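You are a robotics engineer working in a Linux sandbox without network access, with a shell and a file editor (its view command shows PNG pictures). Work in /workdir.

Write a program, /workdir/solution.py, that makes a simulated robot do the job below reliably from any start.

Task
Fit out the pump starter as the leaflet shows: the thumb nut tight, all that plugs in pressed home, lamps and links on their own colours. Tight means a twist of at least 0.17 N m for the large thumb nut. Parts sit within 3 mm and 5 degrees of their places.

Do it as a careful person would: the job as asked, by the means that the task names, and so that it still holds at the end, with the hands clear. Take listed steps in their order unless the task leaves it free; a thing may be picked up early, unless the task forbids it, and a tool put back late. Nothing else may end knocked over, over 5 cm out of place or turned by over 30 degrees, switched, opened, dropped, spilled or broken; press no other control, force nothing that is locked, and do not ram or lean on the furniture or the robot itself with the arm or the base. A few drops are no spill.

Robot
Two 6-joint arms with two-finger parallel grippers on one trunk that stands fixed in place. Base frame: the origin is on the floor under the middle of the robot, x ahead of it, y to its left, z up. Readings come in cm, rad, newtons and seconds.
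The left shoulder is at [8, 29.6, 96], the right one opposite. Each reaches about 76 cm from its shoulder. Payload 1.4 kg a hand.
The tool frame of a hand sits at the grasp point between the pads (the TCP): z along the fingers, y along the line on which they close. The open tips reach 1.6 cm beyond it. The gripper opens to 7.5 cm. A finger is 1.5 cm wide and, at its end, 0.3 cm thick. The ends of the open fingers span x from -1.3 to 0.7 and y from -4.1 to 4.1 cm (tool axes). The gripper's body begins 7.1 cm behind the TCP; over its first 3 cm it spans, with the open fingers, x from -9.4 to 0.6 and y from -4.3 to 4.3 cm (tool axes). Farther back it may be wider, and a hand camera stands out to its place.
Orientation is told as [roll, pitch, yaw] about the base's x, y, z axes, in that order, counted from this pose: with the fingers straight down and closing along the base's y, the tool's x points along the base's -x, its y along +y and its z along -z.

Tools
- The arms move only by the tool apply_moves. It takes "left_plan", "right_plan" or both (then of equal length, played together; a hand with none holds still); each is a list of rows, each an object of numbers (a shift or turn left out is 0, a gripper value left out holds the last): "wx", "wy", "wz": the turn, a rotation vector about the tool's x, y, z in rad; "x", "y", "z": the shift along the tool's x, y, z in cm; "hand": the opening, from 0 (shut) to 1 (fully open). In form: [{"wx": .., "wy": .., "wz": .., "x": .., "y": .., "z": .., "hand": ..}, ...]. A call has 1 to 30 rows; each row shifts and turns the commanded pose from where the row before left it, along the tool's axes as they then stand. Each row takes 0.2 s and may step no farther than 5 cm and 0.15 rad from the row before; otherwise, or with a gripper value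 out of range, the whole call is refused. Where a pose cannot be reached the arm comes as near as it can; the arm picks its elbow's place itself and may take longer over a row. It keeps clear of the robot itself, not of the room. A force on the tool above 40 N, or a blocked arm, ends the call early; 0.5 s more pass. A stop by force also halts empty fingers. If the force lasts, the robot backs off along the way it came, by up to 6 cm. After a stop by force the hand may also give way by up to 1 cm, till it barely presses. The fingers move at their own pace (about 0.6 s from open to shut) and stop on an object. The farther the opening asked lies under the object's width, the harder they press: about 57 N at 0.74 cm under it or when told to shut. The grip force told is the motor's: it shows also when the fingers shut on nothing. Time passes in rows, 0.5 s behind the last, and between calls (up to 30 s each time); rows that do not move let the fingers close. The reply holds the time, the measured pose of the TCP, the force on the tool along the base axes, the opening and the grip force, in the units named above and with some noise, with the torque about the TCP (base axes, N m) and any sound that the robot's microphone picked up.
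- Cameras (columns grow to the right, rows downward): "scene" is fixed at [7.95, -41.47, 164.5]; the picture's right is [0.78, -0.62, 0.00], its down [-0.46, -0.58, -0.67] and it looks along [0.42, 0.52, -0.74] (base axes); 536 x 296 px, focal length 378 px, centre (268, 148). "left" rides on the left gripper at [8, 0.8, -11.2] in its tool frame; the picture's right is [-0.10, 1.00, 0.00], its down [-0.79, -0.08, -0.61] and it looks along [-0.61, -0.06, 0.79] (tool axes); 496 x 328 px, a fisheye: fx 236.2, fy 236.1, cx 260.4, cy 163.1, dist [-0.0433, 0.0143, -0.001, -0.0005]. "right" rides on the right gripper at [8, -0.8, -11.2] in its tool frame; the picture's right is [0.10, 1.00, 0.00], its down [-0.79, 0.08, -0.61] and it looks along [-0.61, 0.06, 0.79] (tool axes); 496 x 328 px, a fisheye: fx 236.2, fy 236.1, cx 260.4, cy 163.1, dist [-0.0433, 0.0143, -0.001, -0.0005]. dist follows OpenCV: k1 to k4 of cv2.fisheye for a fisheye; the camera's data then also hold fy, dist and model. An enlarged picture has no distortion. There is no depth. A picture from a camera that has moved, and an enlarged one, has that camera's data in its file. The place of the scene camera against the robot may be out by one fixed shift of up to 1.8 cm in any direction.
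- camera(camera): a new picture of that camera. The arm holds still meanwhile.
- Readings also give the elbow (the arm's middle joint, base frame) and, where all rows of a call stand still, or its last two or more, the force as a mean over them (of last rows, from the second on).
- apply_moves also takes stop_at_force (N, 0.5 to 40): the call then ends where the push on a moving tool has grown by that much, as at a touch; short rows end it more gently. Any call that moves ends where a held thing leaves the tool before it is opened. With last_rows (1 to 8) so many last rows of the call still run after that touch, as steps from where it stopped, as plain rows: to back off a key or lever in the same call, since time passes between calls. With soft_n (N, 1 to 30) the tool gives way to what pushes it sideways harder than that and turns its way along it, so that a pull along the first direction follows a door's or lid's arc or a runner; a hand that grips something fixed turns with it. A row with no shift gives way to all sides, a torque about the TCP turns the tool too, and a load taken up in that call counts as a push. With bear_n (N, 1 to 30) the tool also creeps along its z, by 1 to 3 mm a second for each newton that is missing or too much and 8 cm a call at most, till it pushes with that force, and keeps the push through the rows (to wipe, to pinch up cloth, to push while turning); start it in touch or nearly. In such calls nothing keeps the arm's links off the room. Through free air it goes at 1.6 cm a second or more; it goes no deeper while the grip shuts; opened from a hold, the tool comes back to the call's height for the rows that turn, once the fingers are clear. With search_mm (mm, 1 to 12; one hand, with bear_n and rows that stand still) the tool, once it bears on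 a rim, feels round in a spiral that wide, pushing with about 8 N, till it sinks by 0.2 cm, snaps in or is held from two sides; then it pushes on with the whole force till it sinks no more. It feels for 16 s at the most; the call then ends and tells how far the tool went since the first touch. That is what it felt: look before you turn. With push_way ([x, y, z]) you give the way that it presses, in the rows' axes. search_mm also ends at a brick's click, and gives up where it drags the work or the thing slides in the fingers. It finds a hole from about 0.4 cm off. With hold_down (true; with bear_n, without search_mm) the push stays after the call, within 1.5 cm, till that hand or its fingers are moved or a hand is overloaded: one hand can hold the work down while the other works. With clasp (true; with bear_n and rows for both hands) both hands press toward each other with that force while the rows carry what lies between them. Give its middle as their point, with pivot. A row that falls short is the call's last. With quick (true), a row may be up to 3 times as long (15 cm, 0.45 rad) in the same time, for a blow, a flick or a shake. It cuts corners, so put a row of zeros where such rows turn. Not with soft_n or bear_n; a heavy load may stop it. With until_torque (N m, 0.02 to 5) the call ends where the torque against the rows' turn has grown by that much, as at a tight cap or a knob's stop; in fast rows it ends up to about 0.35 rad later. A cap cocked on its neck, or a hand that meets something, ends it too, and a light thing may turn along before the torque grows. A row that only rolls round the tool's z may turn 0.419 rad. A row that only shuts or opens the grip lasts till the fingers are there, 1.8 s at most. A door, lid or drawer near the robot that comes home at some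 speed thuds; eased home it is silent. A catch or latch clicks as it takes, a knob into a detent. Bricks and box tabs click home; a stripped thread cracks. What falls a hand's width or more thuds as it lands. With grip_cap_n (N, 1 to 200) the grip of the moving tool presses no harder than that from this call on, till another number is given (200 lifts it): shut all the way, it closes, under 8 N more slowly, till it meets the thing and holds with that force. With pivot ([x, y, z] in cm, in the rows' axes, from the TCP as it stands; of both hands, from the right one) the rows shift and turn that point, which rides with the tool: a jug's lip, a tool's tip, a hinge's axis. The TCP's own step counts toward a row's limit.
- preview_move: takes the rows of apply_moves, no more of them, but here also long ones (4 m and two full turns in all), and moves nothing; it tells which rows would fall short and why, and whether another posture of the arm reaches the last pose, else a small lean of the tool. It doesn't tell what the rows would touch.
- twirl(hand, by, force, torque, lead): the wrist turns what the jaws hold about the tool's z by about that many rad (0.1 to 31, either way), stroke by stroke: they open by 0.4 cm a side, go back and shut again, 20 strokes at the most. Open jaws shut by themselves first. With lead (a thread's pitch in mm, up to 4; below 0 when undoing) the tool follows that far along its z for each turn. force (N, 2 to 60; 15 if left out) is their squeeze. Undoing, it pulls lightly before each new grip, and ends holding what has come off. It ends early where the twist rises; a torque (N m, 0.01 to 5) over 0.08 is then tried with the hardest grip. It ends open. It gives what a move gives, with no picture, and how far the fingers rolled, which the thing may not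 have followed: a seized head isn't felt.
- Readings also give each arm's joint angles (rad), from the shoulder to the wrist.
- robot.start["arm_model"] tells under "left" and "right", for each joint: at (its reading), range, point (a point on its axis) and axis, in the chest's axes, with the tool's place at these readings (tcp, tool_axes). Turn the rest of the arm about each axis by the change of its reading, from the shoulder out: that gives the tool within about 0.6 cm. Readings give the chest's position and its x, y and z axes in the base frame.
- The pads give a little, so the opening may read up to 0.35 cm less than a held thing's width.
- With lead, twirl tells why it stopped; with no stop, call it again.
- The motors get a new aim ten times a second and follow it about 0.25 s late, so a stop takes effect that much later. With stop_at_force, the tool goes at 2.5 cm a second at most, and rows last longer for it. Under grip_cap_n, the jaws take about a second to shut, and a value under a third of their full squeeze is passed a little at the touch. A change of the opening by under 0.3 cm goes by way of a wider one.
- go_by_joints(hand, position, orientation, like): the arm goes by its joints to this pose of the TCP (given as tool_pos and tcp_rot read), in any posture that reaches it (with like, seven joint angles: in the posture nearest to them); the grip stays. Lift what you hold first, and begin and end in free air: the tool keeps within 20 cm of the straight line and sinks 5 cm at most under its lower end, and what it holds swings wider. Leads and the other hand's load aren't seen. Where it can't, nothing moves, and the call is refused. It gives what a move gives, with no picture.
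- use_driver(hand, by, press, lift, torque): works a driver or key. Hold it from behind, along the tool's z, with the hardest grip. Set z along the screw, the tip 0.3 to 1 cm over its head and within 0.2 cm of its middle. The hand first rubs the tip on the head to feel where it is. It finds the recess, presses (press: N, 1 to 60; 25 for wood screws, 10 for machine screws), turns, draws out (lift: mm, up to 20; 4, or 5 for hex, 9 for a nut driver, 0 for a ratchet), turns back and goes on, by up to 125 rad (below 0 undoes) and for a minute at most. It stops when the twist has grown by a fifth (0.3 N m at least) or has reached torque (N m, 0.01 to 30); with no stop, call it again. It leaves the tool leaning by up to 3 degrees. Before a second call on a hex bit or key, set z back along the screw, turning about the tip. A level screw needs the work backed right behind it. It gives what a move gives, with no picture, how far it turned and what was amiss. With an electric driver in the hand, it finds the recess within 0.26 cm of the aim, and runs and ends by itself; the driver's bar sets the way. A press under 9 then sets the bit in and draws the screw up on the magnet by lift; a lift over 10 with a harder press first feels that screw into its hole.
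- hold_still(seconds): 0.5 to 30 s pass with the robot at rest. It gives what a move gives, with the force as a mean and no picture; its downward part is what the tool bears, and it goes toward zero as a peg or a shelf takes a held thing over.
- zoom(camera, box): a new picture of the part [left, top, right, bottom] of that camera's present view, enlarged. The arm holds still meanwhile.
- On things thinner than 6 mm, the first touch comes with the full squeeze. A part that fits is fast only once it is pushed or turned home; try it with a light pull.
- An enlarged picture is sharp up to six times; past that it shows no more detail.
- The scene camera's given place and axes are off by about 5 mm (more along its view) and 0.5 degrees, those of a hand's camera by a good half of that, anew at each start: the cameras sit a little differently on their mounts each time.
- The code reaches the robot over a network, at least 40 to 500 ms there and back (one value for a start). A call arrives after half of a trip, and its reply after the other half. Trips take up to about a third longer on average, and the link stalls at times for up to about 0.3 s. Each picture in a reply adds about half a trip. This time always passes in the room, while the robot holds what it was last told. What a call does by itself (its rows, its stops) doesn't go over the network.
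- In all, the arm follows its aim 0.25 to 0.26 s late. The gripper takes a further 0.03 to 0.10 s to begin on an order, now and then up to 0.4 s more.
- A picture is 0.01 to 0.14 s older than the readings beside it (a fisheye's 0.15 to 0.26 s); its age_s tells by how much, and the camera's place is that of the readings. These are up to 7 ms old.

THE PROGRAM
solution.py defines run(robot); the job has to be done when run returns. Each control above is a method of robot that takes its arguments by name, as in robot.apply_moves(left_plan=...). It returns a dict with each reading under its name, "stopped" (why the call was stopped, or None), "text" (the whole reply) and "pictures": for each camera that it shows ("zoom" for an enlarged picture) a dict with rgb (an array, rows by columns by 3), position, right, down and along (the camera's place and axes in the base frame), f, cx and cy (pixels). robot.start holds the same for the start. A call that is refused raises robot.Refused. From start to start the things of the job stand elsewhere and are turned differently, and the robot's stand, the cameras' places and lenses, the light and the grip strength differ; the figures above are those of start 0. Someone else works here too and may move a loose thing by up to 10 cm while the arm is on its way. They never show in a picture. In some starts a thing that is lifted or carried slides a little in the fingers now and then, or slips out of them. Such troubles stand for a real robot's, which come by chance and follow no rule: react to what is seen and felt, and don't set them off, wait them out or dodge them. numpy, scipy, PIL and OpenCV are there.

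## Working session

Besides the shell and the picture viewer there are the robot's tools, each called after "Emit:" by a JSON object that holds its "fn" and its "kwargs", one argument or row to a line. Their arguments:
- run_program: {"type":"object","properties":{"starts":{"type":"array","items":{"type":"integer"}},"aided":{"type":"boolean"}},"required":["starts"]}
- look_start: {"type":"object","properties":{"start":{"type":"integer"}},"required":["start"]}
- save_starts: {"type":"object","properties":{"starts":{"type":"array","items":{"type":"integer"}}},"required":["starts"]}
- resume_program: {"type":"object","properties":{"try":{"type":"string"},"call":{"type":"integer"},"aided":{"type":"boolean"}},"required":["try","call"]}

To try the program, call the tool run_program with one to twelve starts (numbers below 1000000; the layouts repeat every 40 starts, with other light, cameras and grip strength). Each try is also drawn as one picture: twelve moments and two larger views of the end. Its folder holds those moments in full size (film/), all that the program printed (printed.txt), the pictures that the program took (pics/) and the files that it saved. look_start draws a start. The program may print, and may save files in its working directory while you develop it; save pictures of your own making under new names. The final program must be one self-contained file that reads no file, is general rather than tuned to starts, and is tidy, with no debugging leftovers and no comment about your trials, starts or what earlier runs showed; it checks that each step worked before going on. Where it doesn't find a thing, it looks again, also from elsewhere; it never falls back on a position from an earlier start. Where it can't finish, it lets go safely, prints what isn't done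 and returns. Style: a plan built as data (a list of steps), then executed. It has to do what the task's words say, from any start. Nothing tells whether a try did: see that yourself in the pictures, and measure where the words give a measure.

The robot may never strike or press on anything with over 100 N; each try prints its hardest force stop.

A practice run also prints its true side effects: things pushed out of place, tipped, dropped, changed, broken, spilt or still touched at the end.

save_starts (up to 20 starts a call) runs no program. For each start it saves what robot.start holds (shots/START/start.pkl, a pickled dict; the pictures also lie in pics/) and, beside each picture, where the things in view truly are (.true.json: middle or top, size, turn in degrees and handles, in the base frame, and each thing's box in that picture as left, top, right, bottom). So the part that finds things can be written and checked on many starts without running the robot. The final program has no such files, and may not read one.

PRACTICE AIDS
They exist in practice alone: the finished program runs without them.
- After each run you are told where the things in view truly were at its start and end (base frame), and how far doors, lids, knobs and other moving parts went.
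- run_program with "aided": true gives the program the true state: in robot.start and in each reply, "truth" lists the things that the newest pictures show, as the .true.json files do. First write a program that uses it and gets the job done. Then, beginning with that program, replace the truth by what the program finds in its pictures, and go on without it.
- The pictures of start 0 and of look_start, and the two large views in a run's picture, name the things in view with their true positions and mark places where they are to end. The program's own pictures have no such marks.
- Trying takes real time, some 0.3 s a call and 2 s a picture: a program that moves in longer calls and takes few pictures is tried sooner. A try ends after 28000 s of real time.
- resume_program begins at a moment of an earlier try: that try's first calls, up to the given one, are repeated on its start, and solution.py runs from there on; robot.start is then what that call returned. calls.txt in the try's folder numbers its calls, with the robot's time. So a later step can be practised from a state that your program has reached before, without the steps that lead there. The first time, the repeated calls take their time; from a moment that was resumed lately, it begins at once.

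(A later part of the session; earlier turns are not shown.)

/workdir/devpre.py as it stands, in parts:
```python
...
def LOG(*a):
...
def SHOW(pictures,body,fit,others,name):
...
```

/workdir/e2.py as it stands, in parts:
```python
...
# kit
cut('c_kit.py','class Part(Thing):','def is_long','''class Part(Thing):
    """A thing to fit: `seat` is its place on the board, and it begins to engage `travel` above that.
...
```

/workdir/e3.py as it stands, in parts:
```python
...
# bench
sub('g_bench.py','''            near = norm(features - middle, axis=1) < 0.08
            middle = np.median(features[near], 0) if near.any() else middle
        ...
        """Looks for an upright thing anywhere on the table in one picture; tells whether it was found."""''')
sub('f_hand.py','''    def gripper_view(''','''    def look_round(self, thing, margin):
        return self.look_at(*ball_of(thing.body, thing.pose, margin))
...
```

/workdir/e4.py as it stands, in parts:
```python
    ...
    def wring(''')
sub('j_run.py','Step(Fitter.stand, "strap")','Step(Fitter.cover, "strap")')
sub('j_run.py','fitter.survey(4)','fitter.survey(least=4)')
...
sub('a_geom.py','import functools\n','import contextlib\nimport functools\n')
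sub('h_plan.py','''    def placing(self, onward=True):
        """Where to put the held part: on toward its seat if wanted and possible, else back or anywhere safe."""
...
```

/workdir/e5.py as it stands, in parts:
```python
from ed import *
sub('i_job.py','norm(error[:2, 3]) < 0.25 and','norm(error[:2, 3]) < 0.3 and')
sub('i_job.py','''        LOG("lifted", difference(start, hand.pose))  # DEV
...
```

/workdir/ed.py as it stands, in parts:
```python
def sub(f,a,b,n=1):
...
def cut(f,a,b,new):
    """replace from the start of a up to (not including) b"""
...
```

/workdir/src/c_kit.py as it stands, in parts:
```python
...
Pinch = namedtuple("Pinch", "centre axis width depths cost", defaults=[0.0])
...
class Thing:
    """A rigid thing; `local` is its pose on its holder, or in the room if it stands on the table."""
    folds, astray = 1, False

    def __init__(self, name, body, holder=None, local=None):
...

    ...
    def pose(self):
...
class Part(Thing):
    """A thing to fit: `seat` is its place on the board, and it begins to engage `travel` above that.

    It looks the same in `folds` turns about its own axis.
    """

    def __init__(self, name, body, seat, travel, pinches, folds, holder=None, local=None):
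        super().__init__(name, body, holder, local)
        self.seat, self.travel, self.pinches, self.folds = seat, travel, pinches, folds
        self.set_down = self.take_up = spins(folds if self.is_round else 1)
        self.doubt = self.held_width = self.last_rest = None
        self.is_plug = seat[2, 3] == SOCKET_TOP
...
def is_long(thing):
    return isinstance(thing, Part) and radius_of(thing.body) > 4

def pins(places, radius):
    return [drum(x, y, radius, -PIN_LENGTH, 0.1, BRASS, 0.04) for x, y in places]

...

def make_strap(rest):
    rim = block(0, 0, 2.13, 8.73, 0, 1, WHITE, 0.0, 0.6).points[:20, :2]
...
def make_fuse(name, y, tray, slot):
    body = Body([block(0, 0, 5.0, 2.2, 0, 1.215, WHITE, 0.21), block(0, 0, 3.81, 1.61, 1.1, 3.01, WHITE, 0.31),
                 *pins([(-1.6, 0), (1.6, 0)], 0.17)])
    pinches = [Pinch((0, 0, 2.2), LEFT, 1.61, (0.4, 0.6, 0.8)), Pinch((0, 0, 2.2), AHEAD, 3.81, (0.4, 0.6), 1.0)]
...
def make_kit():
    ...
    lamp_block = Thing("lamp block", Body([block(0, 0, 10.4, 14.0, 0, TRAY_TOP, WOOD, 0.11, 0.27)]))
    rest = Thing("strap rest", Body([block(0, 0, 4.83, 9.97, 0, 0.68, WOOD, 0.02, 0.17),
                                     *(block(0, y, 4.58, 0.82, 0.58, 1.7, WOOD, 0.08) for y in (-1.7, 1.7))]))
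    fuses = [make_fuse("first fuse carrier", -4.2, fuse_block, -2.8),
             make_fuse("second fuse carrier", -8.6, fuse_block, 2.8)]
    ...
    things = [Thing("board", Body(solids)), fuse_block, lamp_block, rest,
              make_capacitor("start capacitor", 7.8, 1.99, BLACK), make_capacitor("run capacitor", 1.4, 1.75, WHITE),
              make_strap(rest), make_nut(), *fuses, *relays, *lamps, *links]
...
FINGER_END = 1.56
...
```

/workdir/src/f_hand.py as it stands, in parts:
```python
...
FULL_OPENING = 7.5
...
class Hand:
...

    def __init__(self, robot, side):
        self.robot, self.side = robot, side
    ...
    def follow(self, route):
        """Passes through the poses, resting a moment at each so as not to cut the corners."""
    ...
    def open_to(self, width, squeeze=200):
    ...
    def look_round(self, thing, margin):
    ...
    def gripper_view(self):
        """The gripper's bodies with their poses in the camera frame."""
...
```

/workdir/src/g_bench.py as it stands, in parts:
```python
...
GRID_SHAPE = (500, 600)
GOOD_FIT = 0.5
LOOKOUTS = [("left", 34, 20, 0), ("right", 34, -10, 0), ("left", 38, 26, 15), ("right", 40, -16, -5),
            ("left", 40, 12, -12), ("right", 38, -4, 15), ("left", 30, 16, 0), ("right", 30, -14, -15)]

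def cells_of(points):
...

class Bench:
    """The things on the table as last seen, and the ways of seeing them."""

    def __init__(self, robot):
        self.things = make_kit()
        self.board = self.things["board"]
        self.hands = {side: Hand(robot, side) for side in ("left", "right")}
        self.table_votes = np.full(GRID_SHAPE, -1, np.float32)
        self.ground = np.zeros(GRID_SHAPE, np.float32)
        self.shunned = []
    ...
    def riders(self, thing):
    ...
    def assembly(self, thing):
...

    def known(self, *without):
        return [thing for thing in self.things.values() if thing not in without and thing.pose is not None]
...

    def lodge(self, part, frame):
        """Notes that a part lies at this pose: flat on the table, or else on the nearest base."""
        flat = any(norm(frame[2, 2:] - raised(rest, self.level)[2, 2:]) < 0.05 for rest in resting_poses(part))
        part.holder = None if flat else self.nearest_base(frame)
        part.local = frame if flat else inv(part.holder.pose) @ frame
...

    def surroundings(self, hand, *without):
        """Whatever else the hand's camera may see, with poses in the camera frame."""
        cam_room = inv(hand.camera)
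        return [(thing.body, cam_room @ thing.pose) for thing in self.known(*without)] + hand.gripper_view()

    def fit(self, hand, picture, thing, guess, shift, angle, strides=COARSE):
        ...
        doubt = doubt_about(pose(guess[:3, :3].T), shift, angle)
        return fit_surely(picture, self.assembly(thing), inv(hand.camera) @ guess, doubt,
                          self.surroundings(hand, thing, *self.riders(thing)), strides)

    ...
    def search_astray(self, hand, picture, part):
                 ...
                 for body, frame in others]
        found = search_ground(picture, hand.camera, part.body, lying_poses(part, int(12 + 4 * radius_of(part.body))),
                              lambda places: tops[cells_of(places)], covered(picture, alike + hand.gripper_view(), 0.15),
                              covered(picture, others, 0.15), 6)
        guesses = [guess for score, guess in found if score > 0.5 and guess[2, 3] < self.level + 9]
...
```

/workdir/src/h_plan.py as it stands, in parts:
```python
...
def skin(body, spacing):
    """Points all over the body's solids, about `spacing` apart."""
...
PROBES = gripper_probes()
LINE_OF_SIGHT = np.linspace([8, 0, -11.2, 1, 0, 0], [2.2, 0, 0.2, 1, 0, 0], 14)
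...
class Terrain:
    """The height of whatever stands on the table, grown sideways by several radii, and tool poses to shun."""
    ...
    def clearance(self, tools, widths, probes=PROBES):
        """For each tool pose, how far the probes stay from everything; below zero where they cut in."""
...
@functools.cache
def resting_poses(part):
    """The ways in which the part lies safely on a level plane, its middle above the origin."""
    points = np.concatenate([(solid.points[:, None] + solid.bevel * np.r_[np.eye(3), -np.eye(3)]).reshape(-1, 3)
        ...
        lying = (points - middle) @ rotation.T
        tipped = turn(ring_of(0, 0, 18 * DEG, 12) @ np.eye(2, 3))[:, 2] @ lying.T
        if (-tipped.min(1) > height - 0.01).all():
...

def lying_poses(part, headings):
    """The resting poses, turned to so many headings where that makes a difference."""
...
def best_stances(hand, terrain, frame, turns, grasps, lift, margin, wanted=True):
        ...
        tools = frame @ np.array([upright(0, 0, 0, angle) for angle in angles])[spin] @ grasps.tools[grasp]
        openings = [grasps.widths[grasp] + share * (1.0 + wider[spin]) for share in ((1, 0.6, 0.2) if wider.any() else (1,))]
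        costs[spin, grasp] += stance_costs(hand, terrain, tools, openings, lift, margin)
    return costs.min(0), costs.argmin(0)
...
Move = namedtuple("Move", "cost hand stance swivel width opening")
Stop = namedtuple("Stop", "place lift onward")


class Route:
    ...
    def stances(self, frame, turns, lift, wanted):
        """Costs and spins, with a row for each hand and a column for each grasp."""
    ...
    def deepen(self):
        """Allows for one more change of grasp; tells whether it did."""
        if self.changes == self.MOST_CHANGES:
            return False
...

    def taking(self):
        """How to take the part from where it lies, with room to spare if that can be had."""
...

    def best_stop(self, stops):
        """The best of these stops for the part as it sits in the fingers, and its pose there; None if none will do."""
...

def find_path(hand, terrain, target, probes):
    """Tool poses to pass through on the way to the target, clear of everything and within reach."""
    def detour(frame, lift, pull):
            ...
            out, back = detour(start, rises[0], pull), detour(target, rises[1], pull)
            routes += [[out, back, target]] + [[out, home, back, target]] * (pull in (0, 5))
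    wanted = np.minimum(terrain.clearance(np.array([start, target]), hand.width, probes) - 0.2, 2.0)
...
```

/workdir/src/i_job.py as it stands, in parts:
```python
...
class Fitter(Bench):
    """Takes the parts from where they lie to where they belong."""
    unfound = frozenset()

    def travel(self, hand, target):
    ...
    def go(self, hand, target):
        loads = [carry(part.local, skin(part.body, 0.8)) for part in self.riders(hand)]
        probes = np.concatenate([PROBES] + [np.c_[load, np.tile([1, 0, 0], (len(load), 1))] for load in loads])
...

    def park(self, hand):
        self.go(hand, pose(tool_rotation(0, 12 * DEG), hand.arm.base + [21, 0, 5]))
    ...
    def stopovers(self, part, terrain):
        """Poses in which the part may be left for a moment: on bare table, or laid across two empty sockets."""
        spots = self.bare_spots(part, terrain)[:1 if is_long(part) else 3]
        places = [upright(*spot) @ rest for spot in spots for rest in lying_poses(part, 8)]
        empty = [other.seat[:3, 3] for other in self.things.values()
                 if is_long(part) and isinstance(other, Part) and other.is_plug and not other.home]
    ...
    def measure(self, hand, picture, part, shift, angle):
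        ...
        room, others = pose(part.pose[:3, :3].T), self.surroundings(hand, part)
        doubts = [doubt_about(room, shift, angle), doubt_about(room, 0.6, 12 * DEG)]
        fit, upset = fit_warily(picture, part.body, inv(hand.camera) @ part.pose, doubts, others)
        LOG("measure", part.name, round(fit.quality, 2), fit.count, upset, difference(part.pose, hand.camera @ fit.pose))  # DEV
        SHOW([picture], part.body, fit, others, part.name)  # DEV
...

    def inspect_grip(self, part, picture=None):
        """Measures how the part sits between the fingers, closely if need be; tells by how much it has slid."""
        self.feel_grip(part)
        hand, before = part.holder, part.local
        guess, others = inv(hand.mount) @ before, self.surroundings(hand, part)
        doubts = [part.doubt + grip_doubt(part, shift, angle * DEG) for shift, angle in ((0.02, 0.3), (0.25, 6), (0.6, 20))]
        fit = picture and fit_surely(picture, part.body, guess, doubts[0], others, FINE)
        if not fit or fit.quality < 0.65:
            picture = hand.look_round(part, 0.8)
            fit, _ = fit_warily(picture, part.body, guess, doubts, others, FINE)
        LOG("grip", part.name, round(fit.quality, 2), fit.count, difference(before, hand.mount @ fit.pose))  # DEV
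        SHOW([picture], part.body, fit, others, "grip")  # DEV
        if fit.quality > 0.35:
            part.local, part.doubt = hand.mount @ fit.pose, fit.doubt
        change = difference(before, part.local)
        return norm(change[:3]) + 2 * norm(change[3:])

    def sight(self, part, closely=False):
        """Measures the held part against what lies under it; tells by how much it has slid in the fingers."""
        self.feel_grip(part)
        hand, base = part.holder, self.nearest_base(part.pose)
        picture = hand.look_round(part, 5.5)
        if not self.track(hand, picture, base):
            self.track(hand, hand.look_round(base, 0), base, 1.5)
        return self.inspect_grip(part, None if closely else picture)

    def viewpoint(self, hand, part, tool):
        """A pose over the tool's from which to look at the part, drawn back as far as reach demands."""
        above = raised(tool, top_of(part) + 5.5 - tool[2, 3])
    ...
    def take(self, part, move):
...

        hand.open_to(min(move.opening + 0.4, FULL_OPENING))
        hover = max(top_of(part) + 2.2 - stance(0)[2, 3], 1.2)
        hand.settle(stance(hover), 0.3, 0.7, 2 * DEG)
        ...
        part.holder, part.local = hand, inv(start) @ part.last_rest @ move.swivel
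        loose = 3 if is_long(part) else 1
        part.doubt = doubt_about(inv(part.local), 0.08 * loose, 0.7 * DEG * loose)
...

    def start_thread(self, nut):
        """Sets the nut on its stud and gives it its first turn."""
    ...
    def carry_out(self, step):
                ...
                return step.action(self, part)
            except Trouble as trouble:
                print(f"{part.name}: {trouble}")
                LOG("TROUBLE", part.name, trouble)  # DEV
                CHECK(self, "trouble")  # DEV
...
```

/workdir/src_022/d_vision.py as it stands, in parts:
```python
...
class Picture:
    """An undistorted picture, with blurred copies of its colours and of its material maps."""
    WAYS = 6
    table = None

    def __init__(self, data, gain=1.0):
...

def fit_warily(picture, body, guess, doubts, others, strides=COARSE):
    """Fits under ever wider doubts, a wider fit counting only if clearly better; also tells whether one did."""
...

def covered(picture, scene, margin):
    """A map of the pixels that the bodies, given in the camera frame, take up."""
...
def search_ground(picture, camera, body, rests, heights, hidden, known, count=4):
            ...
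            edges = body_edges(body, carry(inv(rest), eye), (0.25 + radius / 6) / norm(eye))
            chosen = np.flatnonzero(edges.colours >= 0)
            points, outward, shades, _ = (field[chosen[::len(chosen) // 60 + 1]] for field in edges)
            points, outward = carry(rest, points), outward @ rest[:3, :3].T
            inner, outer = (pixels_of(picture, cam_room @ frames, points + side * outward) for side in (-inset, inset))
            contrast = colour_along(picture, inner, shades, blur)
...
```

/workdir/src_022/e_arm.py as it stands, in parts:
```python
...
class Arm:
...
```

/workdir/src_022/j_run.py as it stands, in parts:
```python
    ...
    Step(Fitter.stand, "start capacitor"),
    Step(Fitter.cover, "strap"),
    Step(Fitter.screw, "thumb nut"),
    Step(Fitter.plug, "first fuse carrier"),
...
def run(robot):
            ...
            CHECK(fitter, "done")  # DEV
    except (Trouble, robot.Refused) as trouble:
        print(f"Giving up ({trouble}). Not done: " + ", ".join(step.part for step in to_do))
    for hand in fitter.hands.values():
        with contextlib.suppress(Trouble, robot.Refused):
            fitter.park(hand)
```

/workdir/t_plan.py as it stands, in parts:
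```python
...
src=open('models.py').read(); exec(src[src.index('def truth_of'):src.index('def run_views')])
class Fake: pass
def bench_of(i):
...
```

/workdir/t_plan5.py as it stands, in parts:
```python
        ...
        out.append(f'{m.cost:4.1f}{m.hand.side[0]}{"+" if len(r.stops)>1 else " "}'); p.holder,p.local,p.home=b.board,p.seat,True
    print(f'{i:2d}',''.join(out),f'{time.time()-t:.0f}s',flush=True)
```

```bash
cd /workdir && cat t13.py; cat ed.py; cat V.py; cat t2.py | head -40; sed -n 76,140p src/e_arm.py
```

```text
import pickle,numpy as np,sys
def rule(F,stop,gain,least):
    b=F[0]
    for f in F[1:]:
        if b[0]<stop and f[0]>max(b[0]+gain,least) and f[1]>max(b[1],17): b=f
    return b
for v in sys.argv[1:]:
    R=pickle.load(open(f'v/b_{v}.pkl','rb'))
    print(v,{k:np.percentile([r[3][0][0] for r in R[k]],[0,5,25,50,75,95]).round(2).tolist() for k in R})
    for par in ((.7,.15,.55),(.7,.1,.55),(.8,.1,.55),(.8,.06,.55),(.7,.2,.65),(.6,.15,.6)):
        print(' ',par,{k:(int(sum(rule(r[3],*par)[2]>.15 for r in R[k])),int(sum(rule(r[3],*par)[2]>.3 for r in R[k]))) for k in R},len(R['none']))
def sub(f,a,b,n=1):
    f='/workdir/src/'+f if not f.startswith('/') else f
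    s=open(f).read(); assert s.count(a)>=1,(f,a); open(f,'w').write(s.replace(a,b) if n==0 else s.replace(a,b,n))
def cut(f,a,b,new):
    """replace from the start of a up to (not including) b"""
    f='/workdir/src/'+f
    s=open(f).read(); i=s.index(a); j=s.index(b,i+1) if b else len(s); open(f,'w').write(s[:i]+new+s[j:])
import glob as _g
for _f in sorted(_g.glob('/workdir/src/[a-y]_*.py')): exec(compile(open(_f).read(),_f,'exec'))
exec(open('/workdir/devpre.py').read()); ECHO=True
from dv import *
from rl import *
import re
def cases(run,starts,pat):
    for s in starts:
        for l in open(f'runs/{run:03d}_start{s}/lines.txt'):
            m=re.match(r'\[(\d+) \d+s\] '+pat,l)
            if m: yield s,int(m[1]),l
def pic_at(run,s,n,h):
    z,log=zooms(run,s); d=dict(log[n][2]['pictures']['zoom']); d['rgb']=np.ascontiguousarray(cv2.imread(z[n])[...,::-1]); return Picture(d,h.gain)
def crop(pc,im,T,body,size=220,m=1.0):
    px=pc.pixels(carry(T,np.concatenate([s.points for s in body.solids]))); c=(px.min(0)+px.max(0))/2; r=np.ptp(px,axis=0).max()/2*1.25*m
    return cv2.warpAffine(im,np.array([[size/2/r,0,size/2-c[0]*size/2/r],[0,size/2/r,size/2-c[1]*size/2/r]]),(size,size),flags=cv2.INTER_CUBIC)
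def sheet(ims,cols,path='v/a.png'):
    ims=ims+[0*ims[0]]*(-len(ims)%cols); cv2.imwrite(path,np.vstack([np.hstack(ims[k:k+cols]) for k in range(0,len(ims),cols)])[...,::-1])
if __name__=='__main__':
  ims=[]
  for name in ('start','run'):
    for s,n,l in cases(20,(40,41,42,43,45,46,48),f'confirm {name} cap'):
        f=state(20,s,n); h=f.hands['left']; p=f.things[name+' capacitor']; pc=pic_at(20,s,n,h); T=inv(h.camera)@p.pose
        ims.append(crop(pc,overlay(pc,[(p.body,T)],f.surroundings(h,p)) if s in(45,43) else pc.rgb,T,p.body,300)); print(s,l.strip()[:90])
  sheet(ims,4)

class HS:
    def __init__(s,d): s.__dict__.update(d); s.camera=s.pose@s.mount
    gripper_view=Hand.gripper_view
_cache={}
def scene(run,s,n):
    """(fitter-like, hand, picture) as they stood after picture n was used"""
    if (run,s) not in _cache: _cache[run,s]=(pickle.load(open(f'runs/{run:03d}_start{s}/snaps.pkl','rb')),*zooms(run,s))
    S,z,log=_cache[run,s]; k=n
    while k not in S: k+=1
    st=S[k]; f=Fitter.__new__(Fitter); f.things=make_kit(); f.board=f.things['board']; f.hands={k:HS(d) for k,d in st['hands'].items()}
    for k,(h,l,db,home) in st['things'].items():
        t=f.things[k]; t.holder=None if h is None else f.hands.get(h) or f.things[h]; t.local=l; t.doubt=db; t.home=home
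    h=f.hands[log[n][1]['camera']]; d=dict(log[n][2]['pictures']['zoom']); d['rgb']=np.ascontiguousarray(cv2.imread(z[n])[...,::-1])
    return f,h,Picture(d,h.gain)

class PoseErrors:
    """Learns from sightings where the tool truly is for each reading: a Gaussian process over the joints."""
    SMOOTH = np.diag([0.13] * 3 + [0.003] * 3) ** 2
    RECENT = np.diag([0.05] * 3 + [0.002] * 3) ** 2
    NOISE = np.diag([0.01] * 3 + [0.0005] * 3) ** 2

    def __init__(self, arm):
        self.arm, self.sightings = arm, []
        self.pivot = arm.base * [1, 0, 1] + 30 * AHEAD

    def features(self, tools):
        jacobians, angles = self.arm.jacobians(tools)
        rigid = np.zeros((len(tools), 6, 12))
        rigid[:, :3, :3] = 0.15 * tools[:, :3, :3]
        rigid[:, 3:, 3:6] = 0.003 * tools[:, :3, :3]
        rigid[:, :3, 6:9] = np.eye(3)
        rigid[:, :3, 9:] = np.cross(np.eye(3), tools[:, None, :3, 3] - self.pivot).transpose(0, 2, 1)
        rigid[:, 3:, 9:] = np.eye(3)
        rigid[:, :, 9:] *= [0.003, 0.003, 0.05]
        shapes = [0.021 + 0 * angles, 0.0033 * np.sin(angles), 0.0033 * np.cos(angles)]
        return np.concatenate([rigid] + [jacobians * shape[:, None] for shape in shapes], 2), angles

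    def likeness(self, angles):
        return np.exp(-((angles[:, None] - self.angles) ** 2).sum(2))

    def learn(self, read, true, doubt):
        """Takes in one sighting; `doubt` is the covariance of the true pose in its own frame."""
        lever = adjoint(pose(true[:3, :3]))
        error, doubt = difference(read, true), lever @ doubt @ lever.T + self.NOISE
        if self.sightings and self.sightings[-1][0] is read:
            _, earlier, earlier_doubt = self.sightings.pop()
            gain = earlier_doubt @ inv(earlier_doubt + doubt)
            error, doubt = earlier + gain @ (error - earlier), gain @ doubt
        self.sightings.append((read, error, doubt))
        reads, errors, doubts = map(np.array, zip(*self.sightings))
        features, self.angles = self.features(reads)
        features, order = features.reshape(6 * len(reads), -1), np.arange(len(reads))
        recency = 0.6 ** np.abs(order[:, None] - order)
        kernel = features @ features.T + np.kron(self.likeness(self.angles), self.SMOOTH) + np.kron(recency, self.RECENT)
        for k, noise in enumerate(doubts):
            kernel[6 * k:6 * k + 6, 6 * k:6 * k + 6] += noise
        weights = np.linalg.solve(kernel, errors.ravel())
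        self.linear = features.T @ weights
        self.local = weights.reshape(-1, 6) @ self.SMOOTH
        self.latest = recency[-1] @ weights.reshape(-1, 6) @ self.RECENT

    def errors(self, reads):
        if not self.sightings:
            return np.zeros((len(reads), 6))
        features, angles = self.features(reads)
        return features @ self.linear + self.likeness(angles) @ self.local + self.latest

    def true(self, read):
        return offset_by(read, self.errors(read[None])[0])

    def reads(self, tools, rounds=3):
        """The readings at which the tool truly has each of these poses."""
        reads = tools
        for _ in range(rounds):
            reads = offset_by(tools, -self.errors(reads))
        return reads
```

```bash
cd /workdir && ls v/b_*; cat t11.py t12.py | head -70; python t13.py $(ls v/b_* | sed 's/v\/b_//;s/.pkl//')
```

```text
v/b_n.pkl
v/b_t.pkl
from t2 import *
import V; V.ECHO=False
C=pickle.load(open('v/holds.pkl','rb'))
def slopes(pc):
    shade=np.sqrt(pc.smooth+10).mean(2); g=cv2.Sobel(shade,-1,1,0,scale=.25)+1j*cv2.Sobel(shade,-1,0,1,scale=.25)
    return (g/(abs(g)+.25))**2
res={}
for c in C:
    f,h,pc=scene(23,c['s'],c['n']); p=f.things[c['name']]; T=inv(h.mount)@c['local']
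    if c['n']==c['hold']:
        ref=pc; G0=slopes(pc); mask=covered(pc,[(p.body,T)],0.03)*(1-covered(pc,h.gripper_view(),0.1)*0); 
        grid=np.stack(np.meshgrid(*(np.arange(1.5,size,4) for size in pc.size)),-1); rays=unit(np.dstack([(grid-pc.centre)/pc.f,np.ones(grid.shape[:2])])).reshape(-1,3)
        d0=first_hits([(p.body,T)],np.zeros(3),rays,.04)[0]; d1=first_hits(h.gripper_view(),np.zeros(3),rays,.12)[0]
        mask=cv2.resize((d0<d1-.0).reshape(grid.shape[:2]).astype(np.float32),tuple(pc.size.tolist())); continue
    k=ref.f/pc.f; G1=slopes(pc); sc=[]
    for dx,dy in ((0,0),(0,6),(0,-6),(3,0),(0,15)):
        M=np.c_[np.eye(2)*k,ref.centre-k*pc.centre+(dx,dy)]
        W=cv2.warpAffine(np.dstack([G1.real,G1.imag]).astype(np.float32),M,tuple(ref.size.tolist())); W=W[...,0]+1j*W[...,1]
        sc.append((mask*(G0*W.conj()).real).sum()/np.sqrt((mask*abs(G0)**2).sum()*(mask*abs(W)**2).sum()))
    res.setdefault(c['name'].split()[-1] if 'cap' not in c['name'] else c['name'],[]).append(sc+[c['s'],c['n']])
for k,v in res.items():
    v=np.array(v); print(k,len(v),'same',np.sort(v[:,0])[[0,1,len(v)//2]].round(2),'shifted max',v[:,1:5].max(0).round(2),'worst',v[v[:,0].argmin()].round(2))
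from t2 import *
import V,sys; V.ECHO=False
C=[c for c in pickle.load(open('v/holds.pkl','rb')) if c['n']!=c['hold']]
variant=sys.argv[1]; src=open('src/d_vision.py').read()
if 'n' in variant: exec(src.replace(" & (tints > 0.1)",""),V.__dict__)
rng=np.random.default_rng(1); R={}
for c in C:
    f,h,pc=scene(23,c['s'],c['n']); p=f.things[c['name']]; others=f.surroundings(h,p)
    for kind,(sh,an) in dict(none=(0,0),small=(.2,3),big=(.4,10)).items():
        a=rng.uniform(0,6.28); D=pose(turn([0,an*DEG*rng.choice([-1,1]),0]),(0,0,1))@pose(place=(sh*math.cos(a),0,sh*math.sin(a)-1))
        p.local=D@c['local']; guess=inv(h.mount)@p.local
        doubts=[c['doubt']+grip_doubt(p,shift,angle*DEG) for shift,angle in ((0.02,0.3),(0.25,6),(0.6,20))]
        fits=[V.fit_surely(pc,p.body,guess,d,others,s) for d,s in zip(doubts,(FINE,COARSE,COARSE))]
        errs=[difference(c['local'],h.mount@x.pose) for x in fits]
        R.setdefault(kind,[]).append((c['name'],c['s'],c['n'],[(x.quality,x.count,norm(e[:3]),norm(e[3:]),norm(difference(guess,x.pose)[:3]),norm(difference(guess,x.pose)[3:])) for x,e in zip(fits,errs)]))
pickle.dump(R,open(f'v/b_{variant}.pkl','wb'))
n {'none': [0.31, 0.55, 0.75, 0.81, 0.86, 0.94], 'small': [0.21, 0.31, 0.43, 0.51, 0.62, 0.71], 'big': [0.11, 0.19, 0.29, 0.39, 0.47, 0.61]}
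  (0.7, 0.15, 0.55) {'none': (9, 6), 'small': (39, 24), 'big': (46, 34)} 113
  (0.7, 0.1, 0.55) {'none': (9, 7), 'small': (38, 20), 'big': (45, 32)} 113
  (0.8, 0.1, 0.55) {'none': (10, 7), 'small': (38, 19), 'big': (46, 33)} 113
  (0.8, 0.06, 0.55) {'none': (11, 8), 'small': (38, 19), 'big': (46, 32)} 113
  (0.7, 0.2, 0.65) {'none': (6, 3), 'small': (42, 23), 'big': (45, 34)} 113
  (0.6, 0.15, 0.6) {'none': (4, 3), 'small': (46, 26), 'big': (47, 34)} 113
t {'none': [0.26, 0.41, 0.5, 0.65, 0.77, 0.9], 'small': [0.15, 0.19, 0.29, 0.39, 0.49, 0.63], 'big': [0.03, 0.11, 0.22, 0.3, 0.38, 0.54]}
  (0.7, 0.15, 0.55) {'none': (24, 19), 'small': (48, 27), 'big': (59, 45)} 113
  (0.7, 0.1, 0.55) {'none': (29, 22), 'small': (47, 29), 'big': (59, 45)} 113
  (0.8, 0.1, 0.55) {'none': (29, 22), 'small': (47, 29), 'big': (60, 46)} 113
  (0.8, 0.06, 0.55) {'none': (30, 26), 'small': (46, 29), 'big': (60, 46)} 113
  (0.7, 0.2, 0.65) {'none': (20, 13), 'small': (53, 26), 'big': (62, 50)} 113
  (0.6, 0.15, 0.6) {'none': (20, 17), 'small': (50, 26), 'big': (58, 45)} 113
```

```bash
cd /workdir && cp -r src src_023 && cat > e1.py <<'EOF'
from ed import *
# kit
sub('c_kit.py','''    folds, astray = 1, False
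''','''    folds, astray, is_base = 1, False, True
''')
sub('c_kit.py','''    It looks the same in `folds` turns about its own axis.
    """

''','''    It looks the same in `folds` turns about its own axis.
    """
    is_base = False

''')
sub('c_kit.py','self.doubt = self.held_width = self.last_rest = None','self.doubt = self.held_width = self.origin = self.last_rest = None')
sub('c_kit.py','''    return isinstance(thing, Part) and radius_of(thing.body) > 4''','''    return radius_of(thing.body) > 4''')
sub('c_kit.py','BRASS, 0.04) for x, y in places]','BRASS, 0.1) for x, y in places]')
sub('c_kit.py','*pins([(-1.6, 0), (1.6, 0)], 0.17)','*pins([(-1.6, 0), (1.6, 0)], 0.23)')
sub('c_kit.py','''def make_strap(rest):''','''def make_rest():
    """The strap's rest is a base that can also be carried, by the ends of its two ribs."""
    body = Body([block(0, 0, 4.83, 9.97, 0, 0.68, WOOD, 0.02, 0.17),
                 *(block(0, y, 4.58, 0.82, 0.58, 1.7, WOOD, 0.08) for y in (-1.7, 1.7))])
    pinches = [Pinch((x, 0, z), LEFT, 4.22, (0.1, 0.25)) for x in (-1.95, -1.8, 1.8, 1.95) for z in (1.3, 1.45)]
    rest = Part("strap rest", body, np.eye(4), 0.0, pinches, 1)
    rest.is_base = True
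    return rest


def make_strap(rest):''')
cut('c_kit.py','''    rest = Thing("strap rest"''','    fuses = [','    rest = make_rest()\n')
# vision
sub('d_vision.py','''    WAYS = 6
    table = None
''','''    WAYS = 6
    table, least_tint = None, 0.1
''')
sub('d_vision.py','(tints > 0.1)','(tints >= picture.least_tint)')
cut('d_vision.py','def fit_warily','def covered','''def fit_warily(picture, body, guess, doubt, wider, others, strides=COARSE):
    """Fits under ever wider doubts, a wider fit counting only if clearly better; also tells whether one did.

    `wider` lists each further doubt with the quality that makes it needless and the gain that it must bring.
    """
    best = first = fit_surely(picture, body, guess, doubt, others, strides)
    for more, enough, gain in wider:
        if best.quality < enough:
            fit = fit_surely(picture, body, guess, doubt + more, others)
            if fit.quality > max(best.quality + gain, 0.55) and fit.count > max(best.count, 17):
                best = fit
    return best, best is not first


''')
sub('d_vision.py','''            chosen = np.flatnonzero(edges.colours >= 0)
''','''            chosen = np.flatnonzero(edges.colours >= 0)
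            if not len(chosen):
                continue
''')
# hand
sub('f_hand.py','''    def __init__(self, robot, side):''','''    def __init__(self, robot, side):''')
# bench
sub('g_bench.py','''class Bench:''','''def is_carried(thing):
    return thing.holder is not None and (isinstance(thing.holder, Hand) or is_carried(thing.holder))


class Bench:''')
cut('g_bench.py','    def known(self','    def lodge','''    def known(self, without=None):
        """The things whose places are known, less one of them and what lies on that."""
        return [thing for thing in self.things.values()
                if thing.pose is not None and (without is None or without not in (thing, thing.holder))]

    def terrain(self, without=None):
        standing = [thing for thing in self.known() if thing is not without and not is_carried(thing)]
        return Terrain(self.ground, standing, self.shunned)

    def nearest_base(self, frame):
        """The board, block or rest that is nearest to being under this pose."""
        spot = np.r_[frame[:2, 3], self.level + 0.65]
        return min((thing for thing in self.known() if thing.is_base and not is_carried(thing)),
                   key=lambda base: base.body.solids[0].gap(carry(inv(base.pose), spot)))

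''')
sub('g_bench.py','''    def surroundings(self, hand, *without):''','''    def surroundings(self, hand, without):''')
sub('g_bench.py','for thing in self.known(*without)] + hand','for thing in self.known(without)] + hand')
sub('g_bench.py','''inv(hand.camera) @ guess, doubt,
                          self.surroundings(hand, thing, *self.riders(thing)), strides)''','''inv(hand.camera) @ guess, doubt,
                          self.surroundings(hand, thing), strides)''')
sub('g_bench.py','thing, *self.riders(thing))','thing)',0)
sub('g_bench.py','for rest in resting_poses(part))','for rest in resting_poses(part, SHAKY))')
sub('g_bench.py','''        found = search_ground(picture, hand.camera, part.body, lying_poses(part, int(12 + 4 * radius_of(part.body))),
                              lambda places: tops[cells_of(places)], covered(picture, alike + hand.gripper_view(), 0.15),
                              covered(picture, others, 0.15), 6)''','''        rests = lying_poses(part, SHAKY, int(12 + 4 * radius_of(part.body)))
        found = search_ground(picture, hand.camera, part.body, rests, lambda places: tops[cells_of(places)],
                              covered(picture, alike + hand.gripper_view(), 0.15), covered(picture, others, 0.15), 6)''')
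sub('g_bench.py','GOOD_FIT = 0.5\n','GOOD_FIT = 0.5\nSHAKY, STEADY = 12 * DEG, 18 * DEG\n')
# plan
sub('h_plan.py','''def resting_poses(part):
    """The ways in which the part lies safely on a level plane, its middle above the origin."""''','''def resting_poses(part, tilt):
    """The ways in which the part lies on a level plane and bears this tilt, its middle above the origin."""''')
sub('h_plan.py','ring_of(0, 0, 18 * DEG, 12)','ring_of(0, 0, tilt, 12)')
sub('h_plan.py','def lying_poses(part, headings):','def lying_poses(part, tilt, headings):')
sub('h_plan.py','for rest in resting_poses(part)\n','for rest in resting_poses(part, tilt)\n')
sub('h_plan.py','''        openings = [grasps.widths[grasp] + share * (1.0 + wider[spin]) for share in ((1, 0.6, 0.2) if wider.any() else (1,))]
''','''        shares = np.linspace(1, 0, 4 if wider.any() else 2)
        openings = [grasps.widths[grasp] + share * (1.0 + wider[spin]) for share in shares]
''')
sub('h_plan.py','if self.changes == self.MOST_CHANGES:','if self.changes == self.MOST_CHANGES or not self.stopovers:')
cut('h_plan.py','    def taking(self):','    def best_stop','''    def first_move(self):
        """The best way to take the part from where it lies toward the stops known so far."""
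        first, turns = self.stances(self.part.pose, self.part.take_up, 3.0, True)
        total = first + self.onward(np.isfinite(first))
        side, best = np.unravel_index(total.argmin(), total.shape)
        spin, width = self.part.take_up[turns[side, best]], self.grasps.widths[best]
        swivel, opening = upright(0, 0, 0, spin.angle), width + 1.0 + spin.wider
        return Move(total.min(), self.hands[side], swivel @ self.grasps.tools[best], swivel, width, opening)

    def taking(self):
        """How to take the part, with room to spare if that can be had."""
        for self.margin in (1.0, 0.2):
            move, self.changes = self.first_move(), 0
            while not move.cost < (np.inf if self.changes else EASY) and self.deepen():
                move = self.first_move()
            if move.cost < np.inf:
                return move
        raise Trouble("no grasp leads to its place")

''')
sub('h_plan.py','''Stop = namedtuple("Stop", "place lift onward")
''','''Stop = namedtuple("Stop", "place lift onward")
EASY = 4.0
''')
sub('h_plan.py','''def find_path(hand, terrain, target, probes):
    """Tool poses to pass through on the way to the target, clear of everything and within reach."""''','''def find_path(hand, terrain, target, probes, keep_level):
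    """Tool poses to pass through on the way to the target, clear of everything and within reach."""''')
sub('h_plan.py','* (pull in (0, 5))','* (pull in (0, 5) and not keep_level)')
# job
cut('i_job.py','        loads = [carry(part.local','    def park','''        held = self.riders(hand)
        loads = [carry(part.local, skin(self.assembly(part), 0.8)) for part in held]
        probes = np.concatenate([PROBES] + [np.c_[load, np.tile([1, 0, 0], (len(load), 1))] for load in loads])
        if hand.follow(find_path(hand, self.terrain(), target, probes, any(map(self.riders, held)))):
            raise Trouble("the hand was stopped on its way")

''')
sub('i_job.py','''        spots = self.bare_spots(part, terrain)[:1 if is_long(part) else 3]
        places = [upright(*spot) @ rest for spot in spots for rest in lying_poses(part, 8)]
''','''        if part.is_base:
            return []
        spots = self.bare_spots(part, terrain)[:1 if is_long(part) else 3]
        places = [upright(*spot) @ rest for spot in spots for rest in lying_poses(part, STEADY, 8)]
''')
sub('i_job.py','''        doubts = [doubt_about(room, shift, angle), doubt_about(room, 0.6, 12 * DEG)]
        fit, upset = fit_warily(picture, part.body, inv(hand.camera) @ part.pose, doubts, others)
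''','''        doubt, wider = doubt_about(room, shift, angle), [(doubt_about(room, 0.55, 12 * DEG), 0.7, 0.15)]
        fit, upset = fit_warily(picture, part.body, inv(hand.camera) @ part.pose, doubt, wider, others)
''')
cut('i_job.py','    def inspect_grip','    def sight','''    def inspect_grip(self, part, picture=None):
        """Measures how the part sits between the fingers, closely if need be; tells by how much it has slid.

        The fingers shade the part and mirror in it, so its tints do not count here.
        """
        self.feel_grip(part)
        hand, before, body = part.holder, part.local, self.assembly(part)
        guess, others = inv(hand.mount) @ before, self.surroundings(hand, part)
        doubt, fit, slid = part.doubt + grip_doubt(part, 0.02, 0.3 * DEG), None, False
        if picture:
            picture.least_tint = 0
            fit = fit_surely(picture, body, guess, doubt, others, FINE)
        if not fit or fit.quality < 0.72:
            picture = hand.look_round(part, 0.8)
            picture.least_tint = 0
            down = np.r_[before[:3, :3].T @ (hand.pose[2, :3] * [1, 0, 1]), 0, 0, 0]
            sagged = 0.6 ** 2 * np.outer(down, down) + grip_doubt(part, 0.06, 2 * DEG)
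            wider = [(sagged, 0.88, 0.1), (sagged + grip_doubt(part, 0.35, 14 * DEG), 0.62, 0.17)]
            fit, slid = fit_warily(picture, body, guess, doubt, wider, others, FINE)
        LOG("grip", part.name, round(fit.quality, 2), fit.count, slid, difference(before, hand.mount @ fit.pose))  # DEV
        SHOW([picture], body, fit, others, "grip")  # DEV
        if fit.quality > 0.45:
            part.local = hand.mount @ fit.pose
            part.doubt = fit.doubt + slid * grip_doubt(part, 0.1, 2 * DEG)
        change = difference(before, part.local)
        return norm(change[:3]) + 2 * norm(change[3:])

''')
sub('i_job.py','''        hand.open_to(min(move.opening + 0.4, FULL_OPENING))
''','''        if part.origin is None:
            part.origin = part.pose
        hand.open_to(min(move.opening + 0.4, FULL_OPENING))
''')
sub('i_job.py','loose = 3 if is_long(part) else 1','loose = 3 if is_long(part) else 1')
sub('i_job.py','''    def start_thread(self, nut):''','''    def direct_cost(self, part, base, frame):
        """The cost of taking the part straight to its seat if the base stood at this pose."""
        actual, base.local = base.local, frame
        cost = self.route(part).first_move().cost
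        base.local = actual
        return cost

    def relocate(self, rest, places, cost_of):
        """Carries the rest, level, to the place for which the move and the given cost together are least."""
        def total(place):
            rest.seat = inv(self.board.pose) @ place
            cost = self.route(rest).first_move().cost
            return cost + cost_of(place) if cost < np.inf else cost

        if not is_carried(rest):
            totals = [total(place) for place in places]
            LOG("relocate", np.round(totals, 1))  # DEV
            rest.seat = inv(self.board.pose) @ places[np.argmin(totals)]
        place = self.deliver(rest)
        hand = rest.holder
        self.lay(rest, place)
        self.pinpoint(hand, rest)
        if not near(rest.pose, place, 1.2, 12 * DEG):
            raise Trouble("it does not stand where it should")

    def fetch(self, rest):
        """Brings the rest before the board, unless a hand can easily take the strap from where it is."""
        self.survey(rest)
        strap = self.things["strap"]
        if not is_carried(rest) and (strap.holder is not rest or self.route(strap).first_move().cost < EASY):
            return
        places = [upright(*spot) @ spin for spot in self.bare_spots(rest, self.terrain()) for spin in yaws(18)]
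        if places:
            self.relocate(rest, places, lambda place: min(self.direct_cost(strap, rest, place), 20))

    def put_back(self, rest):
        """Returns the rest to where it stood, or a little nearer if that is much easier to reach."""
        self.survey(rest)
        if rest.origin is None or not is_carried(rest) and near(rest.pose, rest.origin, 3.5, 15 * DEG):
            return
        terrain, outline = self.terrain(rest), skin(rest.body, 0.8)
        places = [upright(*shift) @ rest.origin for shift in [(0, 0), *ring_of(0, 0, 1.2, 8), *ring_of(0, 0, 2.5, 8)]]

        def cost_of(place):
            crowded = (terrain.layers[cells_of(carry(place, outline))].max(0) > self.level + 0.3).sum()
            return 0.4 * norm((place - rest.origin)[:2, 3]) + crowded ** 2

        self.relocate(rest, places, cost_of)

    def start_thread(self, nut):''')
sub('i_job.py','''            except Trouble as trouble:
                print(f"{part.name}: {trouble}")
''','''            except self.mishaps as trouble:
                print(f"{part.name}: {trouble}")
                LOG("" if isinstance(trouble, Trouble) else traceback.format_exc())  # DEV
''')
sub('i_job.py','''    unfound = frozenset()
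''','''
    def __init__(self, robot):
        super().__init__(robot)
        self.unfound = frozenset()
        self.mishaps = (Trouble, robot.Refused, ValueError, cv2.error)
''')
sub('j_run.py','''    Step(Fitter.cover, "strap"),
''','''    Step(Fitter.fetch, "strap rest"),
    Step(Fitter.cover, "strap"),
    Step(Fitter.put_back, "strap rest"),
''')
sub('j_run.py','except (Trouble, robot.Refused) as','except fitter.mishaps as')
sub('j_run.py','suppress(Trouble, robot.Refused)','suppress(*fitter.mishaps)')
EOF
python e1.py && grep -n "self.known(\|surroundings(" src/*.py | cut -c1-170
cat > t15.py <<'EOF'
from t_plan5 import *
class Stop_(Exception): pass
for i in eval(sys.argv[1]):
    b=fitter_of(i); b.unfound=frozenset(); t=time.time()
    for n in('run capacitor','start capacitor'): p=b.things[n]; p.holder,p.local,p.home=b.board,p.seat,True
    rest,strap=b.things['strap rest'],b.things['strap']; out=[f'{i:2d} direct {b.route(strap).first_move().cost:.1f}']
    b.survey=lambda *a:None
    def deliver(p):
        m=b.route(p).taking(); pl=b.board.pose@p.seat; p.origin=p.pose if p.origin is None else p.origin
        out.append(f'| {m.cost:.1f}{m.hand.side[0]} {desc(p.pose@m.stance)} g{m.stance[[0,2],3].round(1)} > ({pl[0,3]:.0f},{pl[1,3]:.0f}) hd {np.degrees(six_of(pl)[5]):.0f}'); p.local=pl; raise Stop_
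    b.deliver=deliver
    try:
        with contextlib.suppress(Stop_): b.fetch(rest)
        m=b.route(strap).first_move(); S=m.stance
        out.append(f'| strap {m.cost:.1f}{m.hand.side[0]} lean {np.degrees(np.arcsin(S[2,1])):.0f} tip {carry(S,(0,0,FINGER_END)).round(2)} skew {np.degrees(six_of(m.swivel)[5]):.0f} {desc(strap.pose@S)}')
        strap.holder,strap.local=b.board,strap.seat
        with contextlib.suppress(Stop_): b.put_back(rest)
    except Trouble as e: out.append(str(e))
    print(*out,f'{time.time()-t:.0f}s',flush=True)
EOF
sed -i 's/^class Fake: pass/class Fake: Refused=KeyError/' t_plan.py; export OMP_NUM_THREADS=1; python t15.py "(0,9)" & python t15.py "(8,24)"; wait
```

```text
src/g_bench.py:76:        standing = [thing for thing in self.known() if thing is not without and not is_carried(thing)]
src/g_bench.py:82:        return min((thing for thing in self.known() if thing.is_base and not is_carried(thing)),
src/g_bench.py:98:    def surroundings(self, hand, without):
src/g_bench.py:101:        return [(thing.body, cam_room @ thing.pose) for thing in self.known(without)] + hand.gripper_view()
src/g_bench.py:107:                          self.surroundings(hand, thing), strides)
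src/g_bench.py:126:            SHOW([picture], self.assembly(thing), fit, self.surroundings(hand, thing), thing.name)  # DEV
src/g_bench.py:136:        count = len(visible_edges(picture, body, frame, self.surroundings(hand, thing)).points)
src/g_bench.py:155:        hidden = covered(picture, self.surroundings(hand, thing), 0.15)
src/g_bench.py:172:        SHOW([picture], body, fit, self.surroundings(hand, thing), thing.name)  # DEV
src/g_bench.py:188:        others, tops = self.surroundings(hand, part), self.terrain(part).layers[..., 1]
src/g_bench.py:227:        things = [(thing.body, inv(hand.camera) @ thing.pose) for thing in self.known()]
src/i_job.py:93:        room, others = pose(part.pose[:3, :3].T), self.surroundings(hand, part)
src/i_job.py:132:        guess, others = inv(hand.mount) @ before, self.surroundings(hand, part)
 0 direct inf | 2.2r (62,-18) tilt 35 az -2 yax -2 g[-2.8  2.5] > (44,8) hd -20 | strap 6.1l lean -25 tip [ 0.23  0.   -0.2 ] skew 0 (44,8) tilt 25 az -20 yax 70 | 1.1r (42,9) tilt 35 az -20 yax -20 g[-2.7  2.5] > (65,-18) hd -2 31s
 8 direct inf | 2.4r (66,-19) tilt 45 az 36 yax 36 g[-3.   2.5] > (44,8) hd -20 | strap 6.0l lean -25 tip [ 0.23  0.   -0.2 ] skew 0 (44,8) tilt 25 az -20 yax 70 | 1.4r (42,9) tilt 45 az -20 yax -20 g[-2.9  2.4] > (68,-17) hd 36 39s
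 9 direct inf | 4.3r (64,-14) tilt 45 az -35 yax -35 g[-3.   2.5] > (44,2) hd -20 | strap 6.2l lean -25 tip [ 0.23  0.   -0.2 ] skew 0 (44,2) tilt 25 az -20 yax 70 | 2.0r (42,3) tilt 45 az -20 yax -20 g[-2.9  2.4] > (66,-16) hd -35 32s
24 direct inf | 4.3r (70,-15) tilt 50 az -13 yax -13 g[-3.1  2.4] > (44,8) hd -20 | strap 6.1l lean -25 tip [ 0.23  0.   -0.2 ] skew 0 (44,8) tilt 25 az -20 yax 70 | 2.3r (42,9) tilt 50 az -20 yax -20 g[-3.1  2.4] > (72,-15) hd -13 35s
```

```bash
cd /workdir && cat > t16.py <<'EOF'
from t_plan5 import *
for i in (0,5):
    b=fitter_of(i)
    for n in('run capacitor','start capacitor'): p=b.things[n]; p.holder,p.local,p.home=b.board,p.seat,True
    strap=b.things['strap']; r=b.route(strap); c=r.onward()[0]; g=r.grasps; h=b.hands['left']; print(h.arm.base)
    for k in np.argsort(c)[:14]:
        S=g.tools[k]; T=b.board.pose@strap.seat@S; re,sp=h.arm.slack(np.array([T,raised(T,2.4)]))
        print(f'{c[k]:.1f} own {g.costs[k]:.1f} lean {np.degrees(np.arcsin(S[2,1])):.0f} tip {carry(S,(0,0,FINGER_END)).round(2)} {desc(T)} reach {re.round(1)} spare {sp.round(2)} gap open {r.terrain.clearance(T[None],g.widths[k]+1)[0]:.2f} shut {r.terrain.clearance(T[None],g.widths[k])[0]:.2f} sight {r.terrain.clearance(T[None],0,LINE_OF_SIGHT)[0]:.1f}')
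EOF
OMP_NUM_THREADS=1 python t16.py; OMP_NUM_THREADS=1 python t8.py "[(23,(82,85,49,50,52,51,80)),(20,(40,41,42,43,45,46,48))]" 2>&1 | cut -c1-200 | head -70
```

```text
[ 5.98 30.01 95.99]
3.6 own 1.2 lean 25 tip [ 0.21 -0.23 -0.15] (65,13) tilt 35 az -48 yax -90 reach [3.2 2.7] spare [0.74 0.74] gap open 0.70 shut 0.30 sight -0.0
3.6 own 1.2 lean 25 tip [ 0.2  -0.28 -0.13] (65,13) tilt 38 az -54 yax -90 reach [3.5 3.1] spare [0.72 0.72] gap open 0.70 shut 0.30 sight -0.3
3.7 own 1.2 lean -25 tip [ 0.23  0.   -0.2 ] (65,13) tilt 25 az 0 yax 90 reach [2.6 2.1] spare [0.26 0.26] gap open 0.32 shut 0.30 sight 0.8
3.7 own 1.2 lean 25 tip [ 0.19 -0.32 -0.11] (65,13) tilt 42 az -59 yax -90 reach [3.8 3.4] spare [0.7 0.7] gap open 0.70 shut 0.30 sight -0.5
3.7 own 1.2 lean 25 tip [ 0.22 -0.19 -0.17] (65,13) tilt 32 az -41 yax -90 reach [2.7 2.2] spare [0.76 0.76] gap open 0.70 shut 0.30 sight 0.2
4.0 own 1.2 lean -25 tip [ 0.23 -0.05 -0.2 ] (65,13) tilt 25 az -12 yax 90 reach [3.  2.5] spare [0.29 0.29] gap open 0.16 shut 0.23 sight 0.9
4.2 own 1.2 lean -25 tip [ 0.23 -0.1  -0.19] (65,13) tilt 27 az -23 yax 90 reach [3.3 2.8] spare [0.32 0.32] gap open 0.10 shut 0.10 sight 1.3
4.2 own 1.2 lean 25 tip [ 0.23 -0.14 -0.18] (65,13) tilt 29 az -32 yax -90 reach [2.1 1.6] spare [0.78 0.71] gap open 0.70 shut 0.30 sight 0.3
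4.3 own 1.2 lean -25 tip [ 0.23  0.05 -0.2 ] (65,13) tilt 25 az 12 yax 90 reach [2.1 1.6] spare [0.23 0.23] gap open 0.49 shut 0.30 sight 0.7
4.5 own 1.0 lean -25 tip [ 0.4   0.   -0.56] (65,13) tilt 25 az 0 yax 90 reach [2.5 2.1] spare [0.26 0.26] gap open 0.29 shut 0.10 sight 0.7
4.5 own 1.1 lean -25 tip [ 0.32 -0.07 -0.38] (65,13) tilt 25 az -12 yax 90 reach [2.9 2.5] spare [0.29 0.29] gap open 0.10 shut 0.06 sight 0.8
4.5 own 1.1 lean 25 tip [ 0.29 -0.32 -0.32] (65,13) tilt 35 az -48 yax -90 reach [3.1 2.6] spare [0.74 0.74] gap open 0.70 shut 0.10 sight -0.2
4.6 own 0.6 lean 20 tip [ 0.22 -0.64 -0.3 ] (65,13) tilt 48 az -71 yax -90 reach [2.1 1.7] spare [0.68 0.68] gap open 0.57 shut 0.30 sight -0.9
4.6 own 1.1 lean -25 tip [ 0.32  0.   -0.38] (65,13) tilt 25 az 0 yax 90 reach [2.6 2.1] spare [0.26 0.26] gap open 0.30 shut 0.10 sight 0.7
[ 5.99 30.   96.01]
3.6 own 1.2 lean 25 tip [ 0.21 -0.23 -0.15] (65,13) tilt 35 az -48 yax -90 reach [3.2 2.7] spare [0.74 0.74] gap open 0.70 shut 0.30 sight -0.0
3.6 own 1.2 lean 25 tip [ 0.2  -0.28 -0.13] (65,13) tilt 38 az -54 yax -90 reach [3.6 3.1] spare [0.72 0.72] gap open 0.70 shut 0.30 sight -0.3
3.7 own 1.2 lean -25 tip [ 0.23  0.   -0.2 ] (65,13) tilt 25 az 0 yax 90 reach [2.6 2.2] spare [0.26 0.26] gap open 0.32 shut 0.30 sight 0.8
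3.7 own 1.2 lean 25 tip [ 0.19 -0.32 -0.11] (65,13) tilt 42 az -59 yax -90 reach [3.8 3.4] spare [0.7 0.7] gap open 0.70 shut 0.30 sight -0.5
3.7 own 1.2 lean 25 tip [ 0.22 -0.19 -0.17] (65,13) tilt 32 az -41 yax -90 reach [2.7 2.2] spare [0.76 0.76] gap open 0.70 shut 0.30 sight 0.2
4.0 own 1.2 lean -25 tip [ 0.23 -0.05 -0.2 ] (65,13) tilt 25 az -12 yax 90 reach [3.  2.6] spare [0.29 0.29] gap open 0.16 shut 0.23 sight 0.9
4.2 own 1.2 lean 25 tip [ 0.23 -0.14 -0.18] (65,13) tilt 29 az -32 yax -90 reach [2.1 1.6] spare [0.78 0.71] gap open 0.70 shut 0.30 sight 0.3
4.2 own 1.2 lean -25 tip [ 0.23 -0.1  -0.19] (65,13) tilt 27 az -23 yax 90 reach [3.3 2.8] spare [0.32 0.32] gap open 0.10 shut 0.10 sight 1.3
4.2 own 1.2 lean -25 tip [ 0.23  0.05 -0.2 ] (65,13) tilt 25 az 12 yax 90 reach [2.1 1.6] spare [0.23 0.23] gap open 0.49 shut 0.30 sight 0.7
4.5 own 1.0 lean -25 tip [ 0.4   0.   -0.56] (65,13) tilt 25 az 0 yax 90 reach [2.6 2.1] spare [0.27 0.27] gap open 0.29 shut 0.10 sight 0.7
4.5 own 1.1 lean -25 tip [ 0.32 -0.07 -0.38] (65,13) tilt 25 az -12 yax 90 reach [3.  2.5] spare [0.29 0.29] gap open 0.10 shut 0.06 sight 0.8
4.5 own 1.1 lean 25 tip [ 0.29 -0.32 -0.32] (65,13) tilt 35 az -48 yax -90 reach [3.1 2.7] spare [0.74 0.74] gap open 0.70 shut 0.10 sight -0.2
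4.5 own 0.6 lean 20 tip [ 0.22 -0.64 -0.3 ] (65,13) tilt 48 az -71 yax -90 reach [2.1 1.7] spare [0.68 0.68] gap open 0.57 shut 0.30 sight -0.9
4.6 own 1.1 lean -25 tip [ 0.32  0.   -0.38] (65,13) tilt 25 az 0 yax 90 reach [2.6 2.1] spare [0.26 0.26] gap open 0.30 shut 0.10 sight 0.7
== 82
Traceback (most recent call last):
  File "/workdir/t8.py", line 24, in <module>
    f=state(run,s,int(m[2])); p=f.things['strap']; print(' ',m[2],p.holder.side[0],tk.split('taking strap')[1].split()[0],describe(inv(p.local),p.holder.width),'|',cl[:45])
  File "/workdir/rl.py", line 11, in state
    f=restore(r,p); return f
  File "<string>", line 63, in restore
  File "<string>", line 90, in _hook
  File "/workdir/src/i_job.py", line 27, in __init__
    self.mishaps = (Trouble, robot.Refused, ValueError, cv2.error)
                             ^^^^^^^^^^^^^
AttributeError: 'Fake' object has no attribute 'Refused'
```

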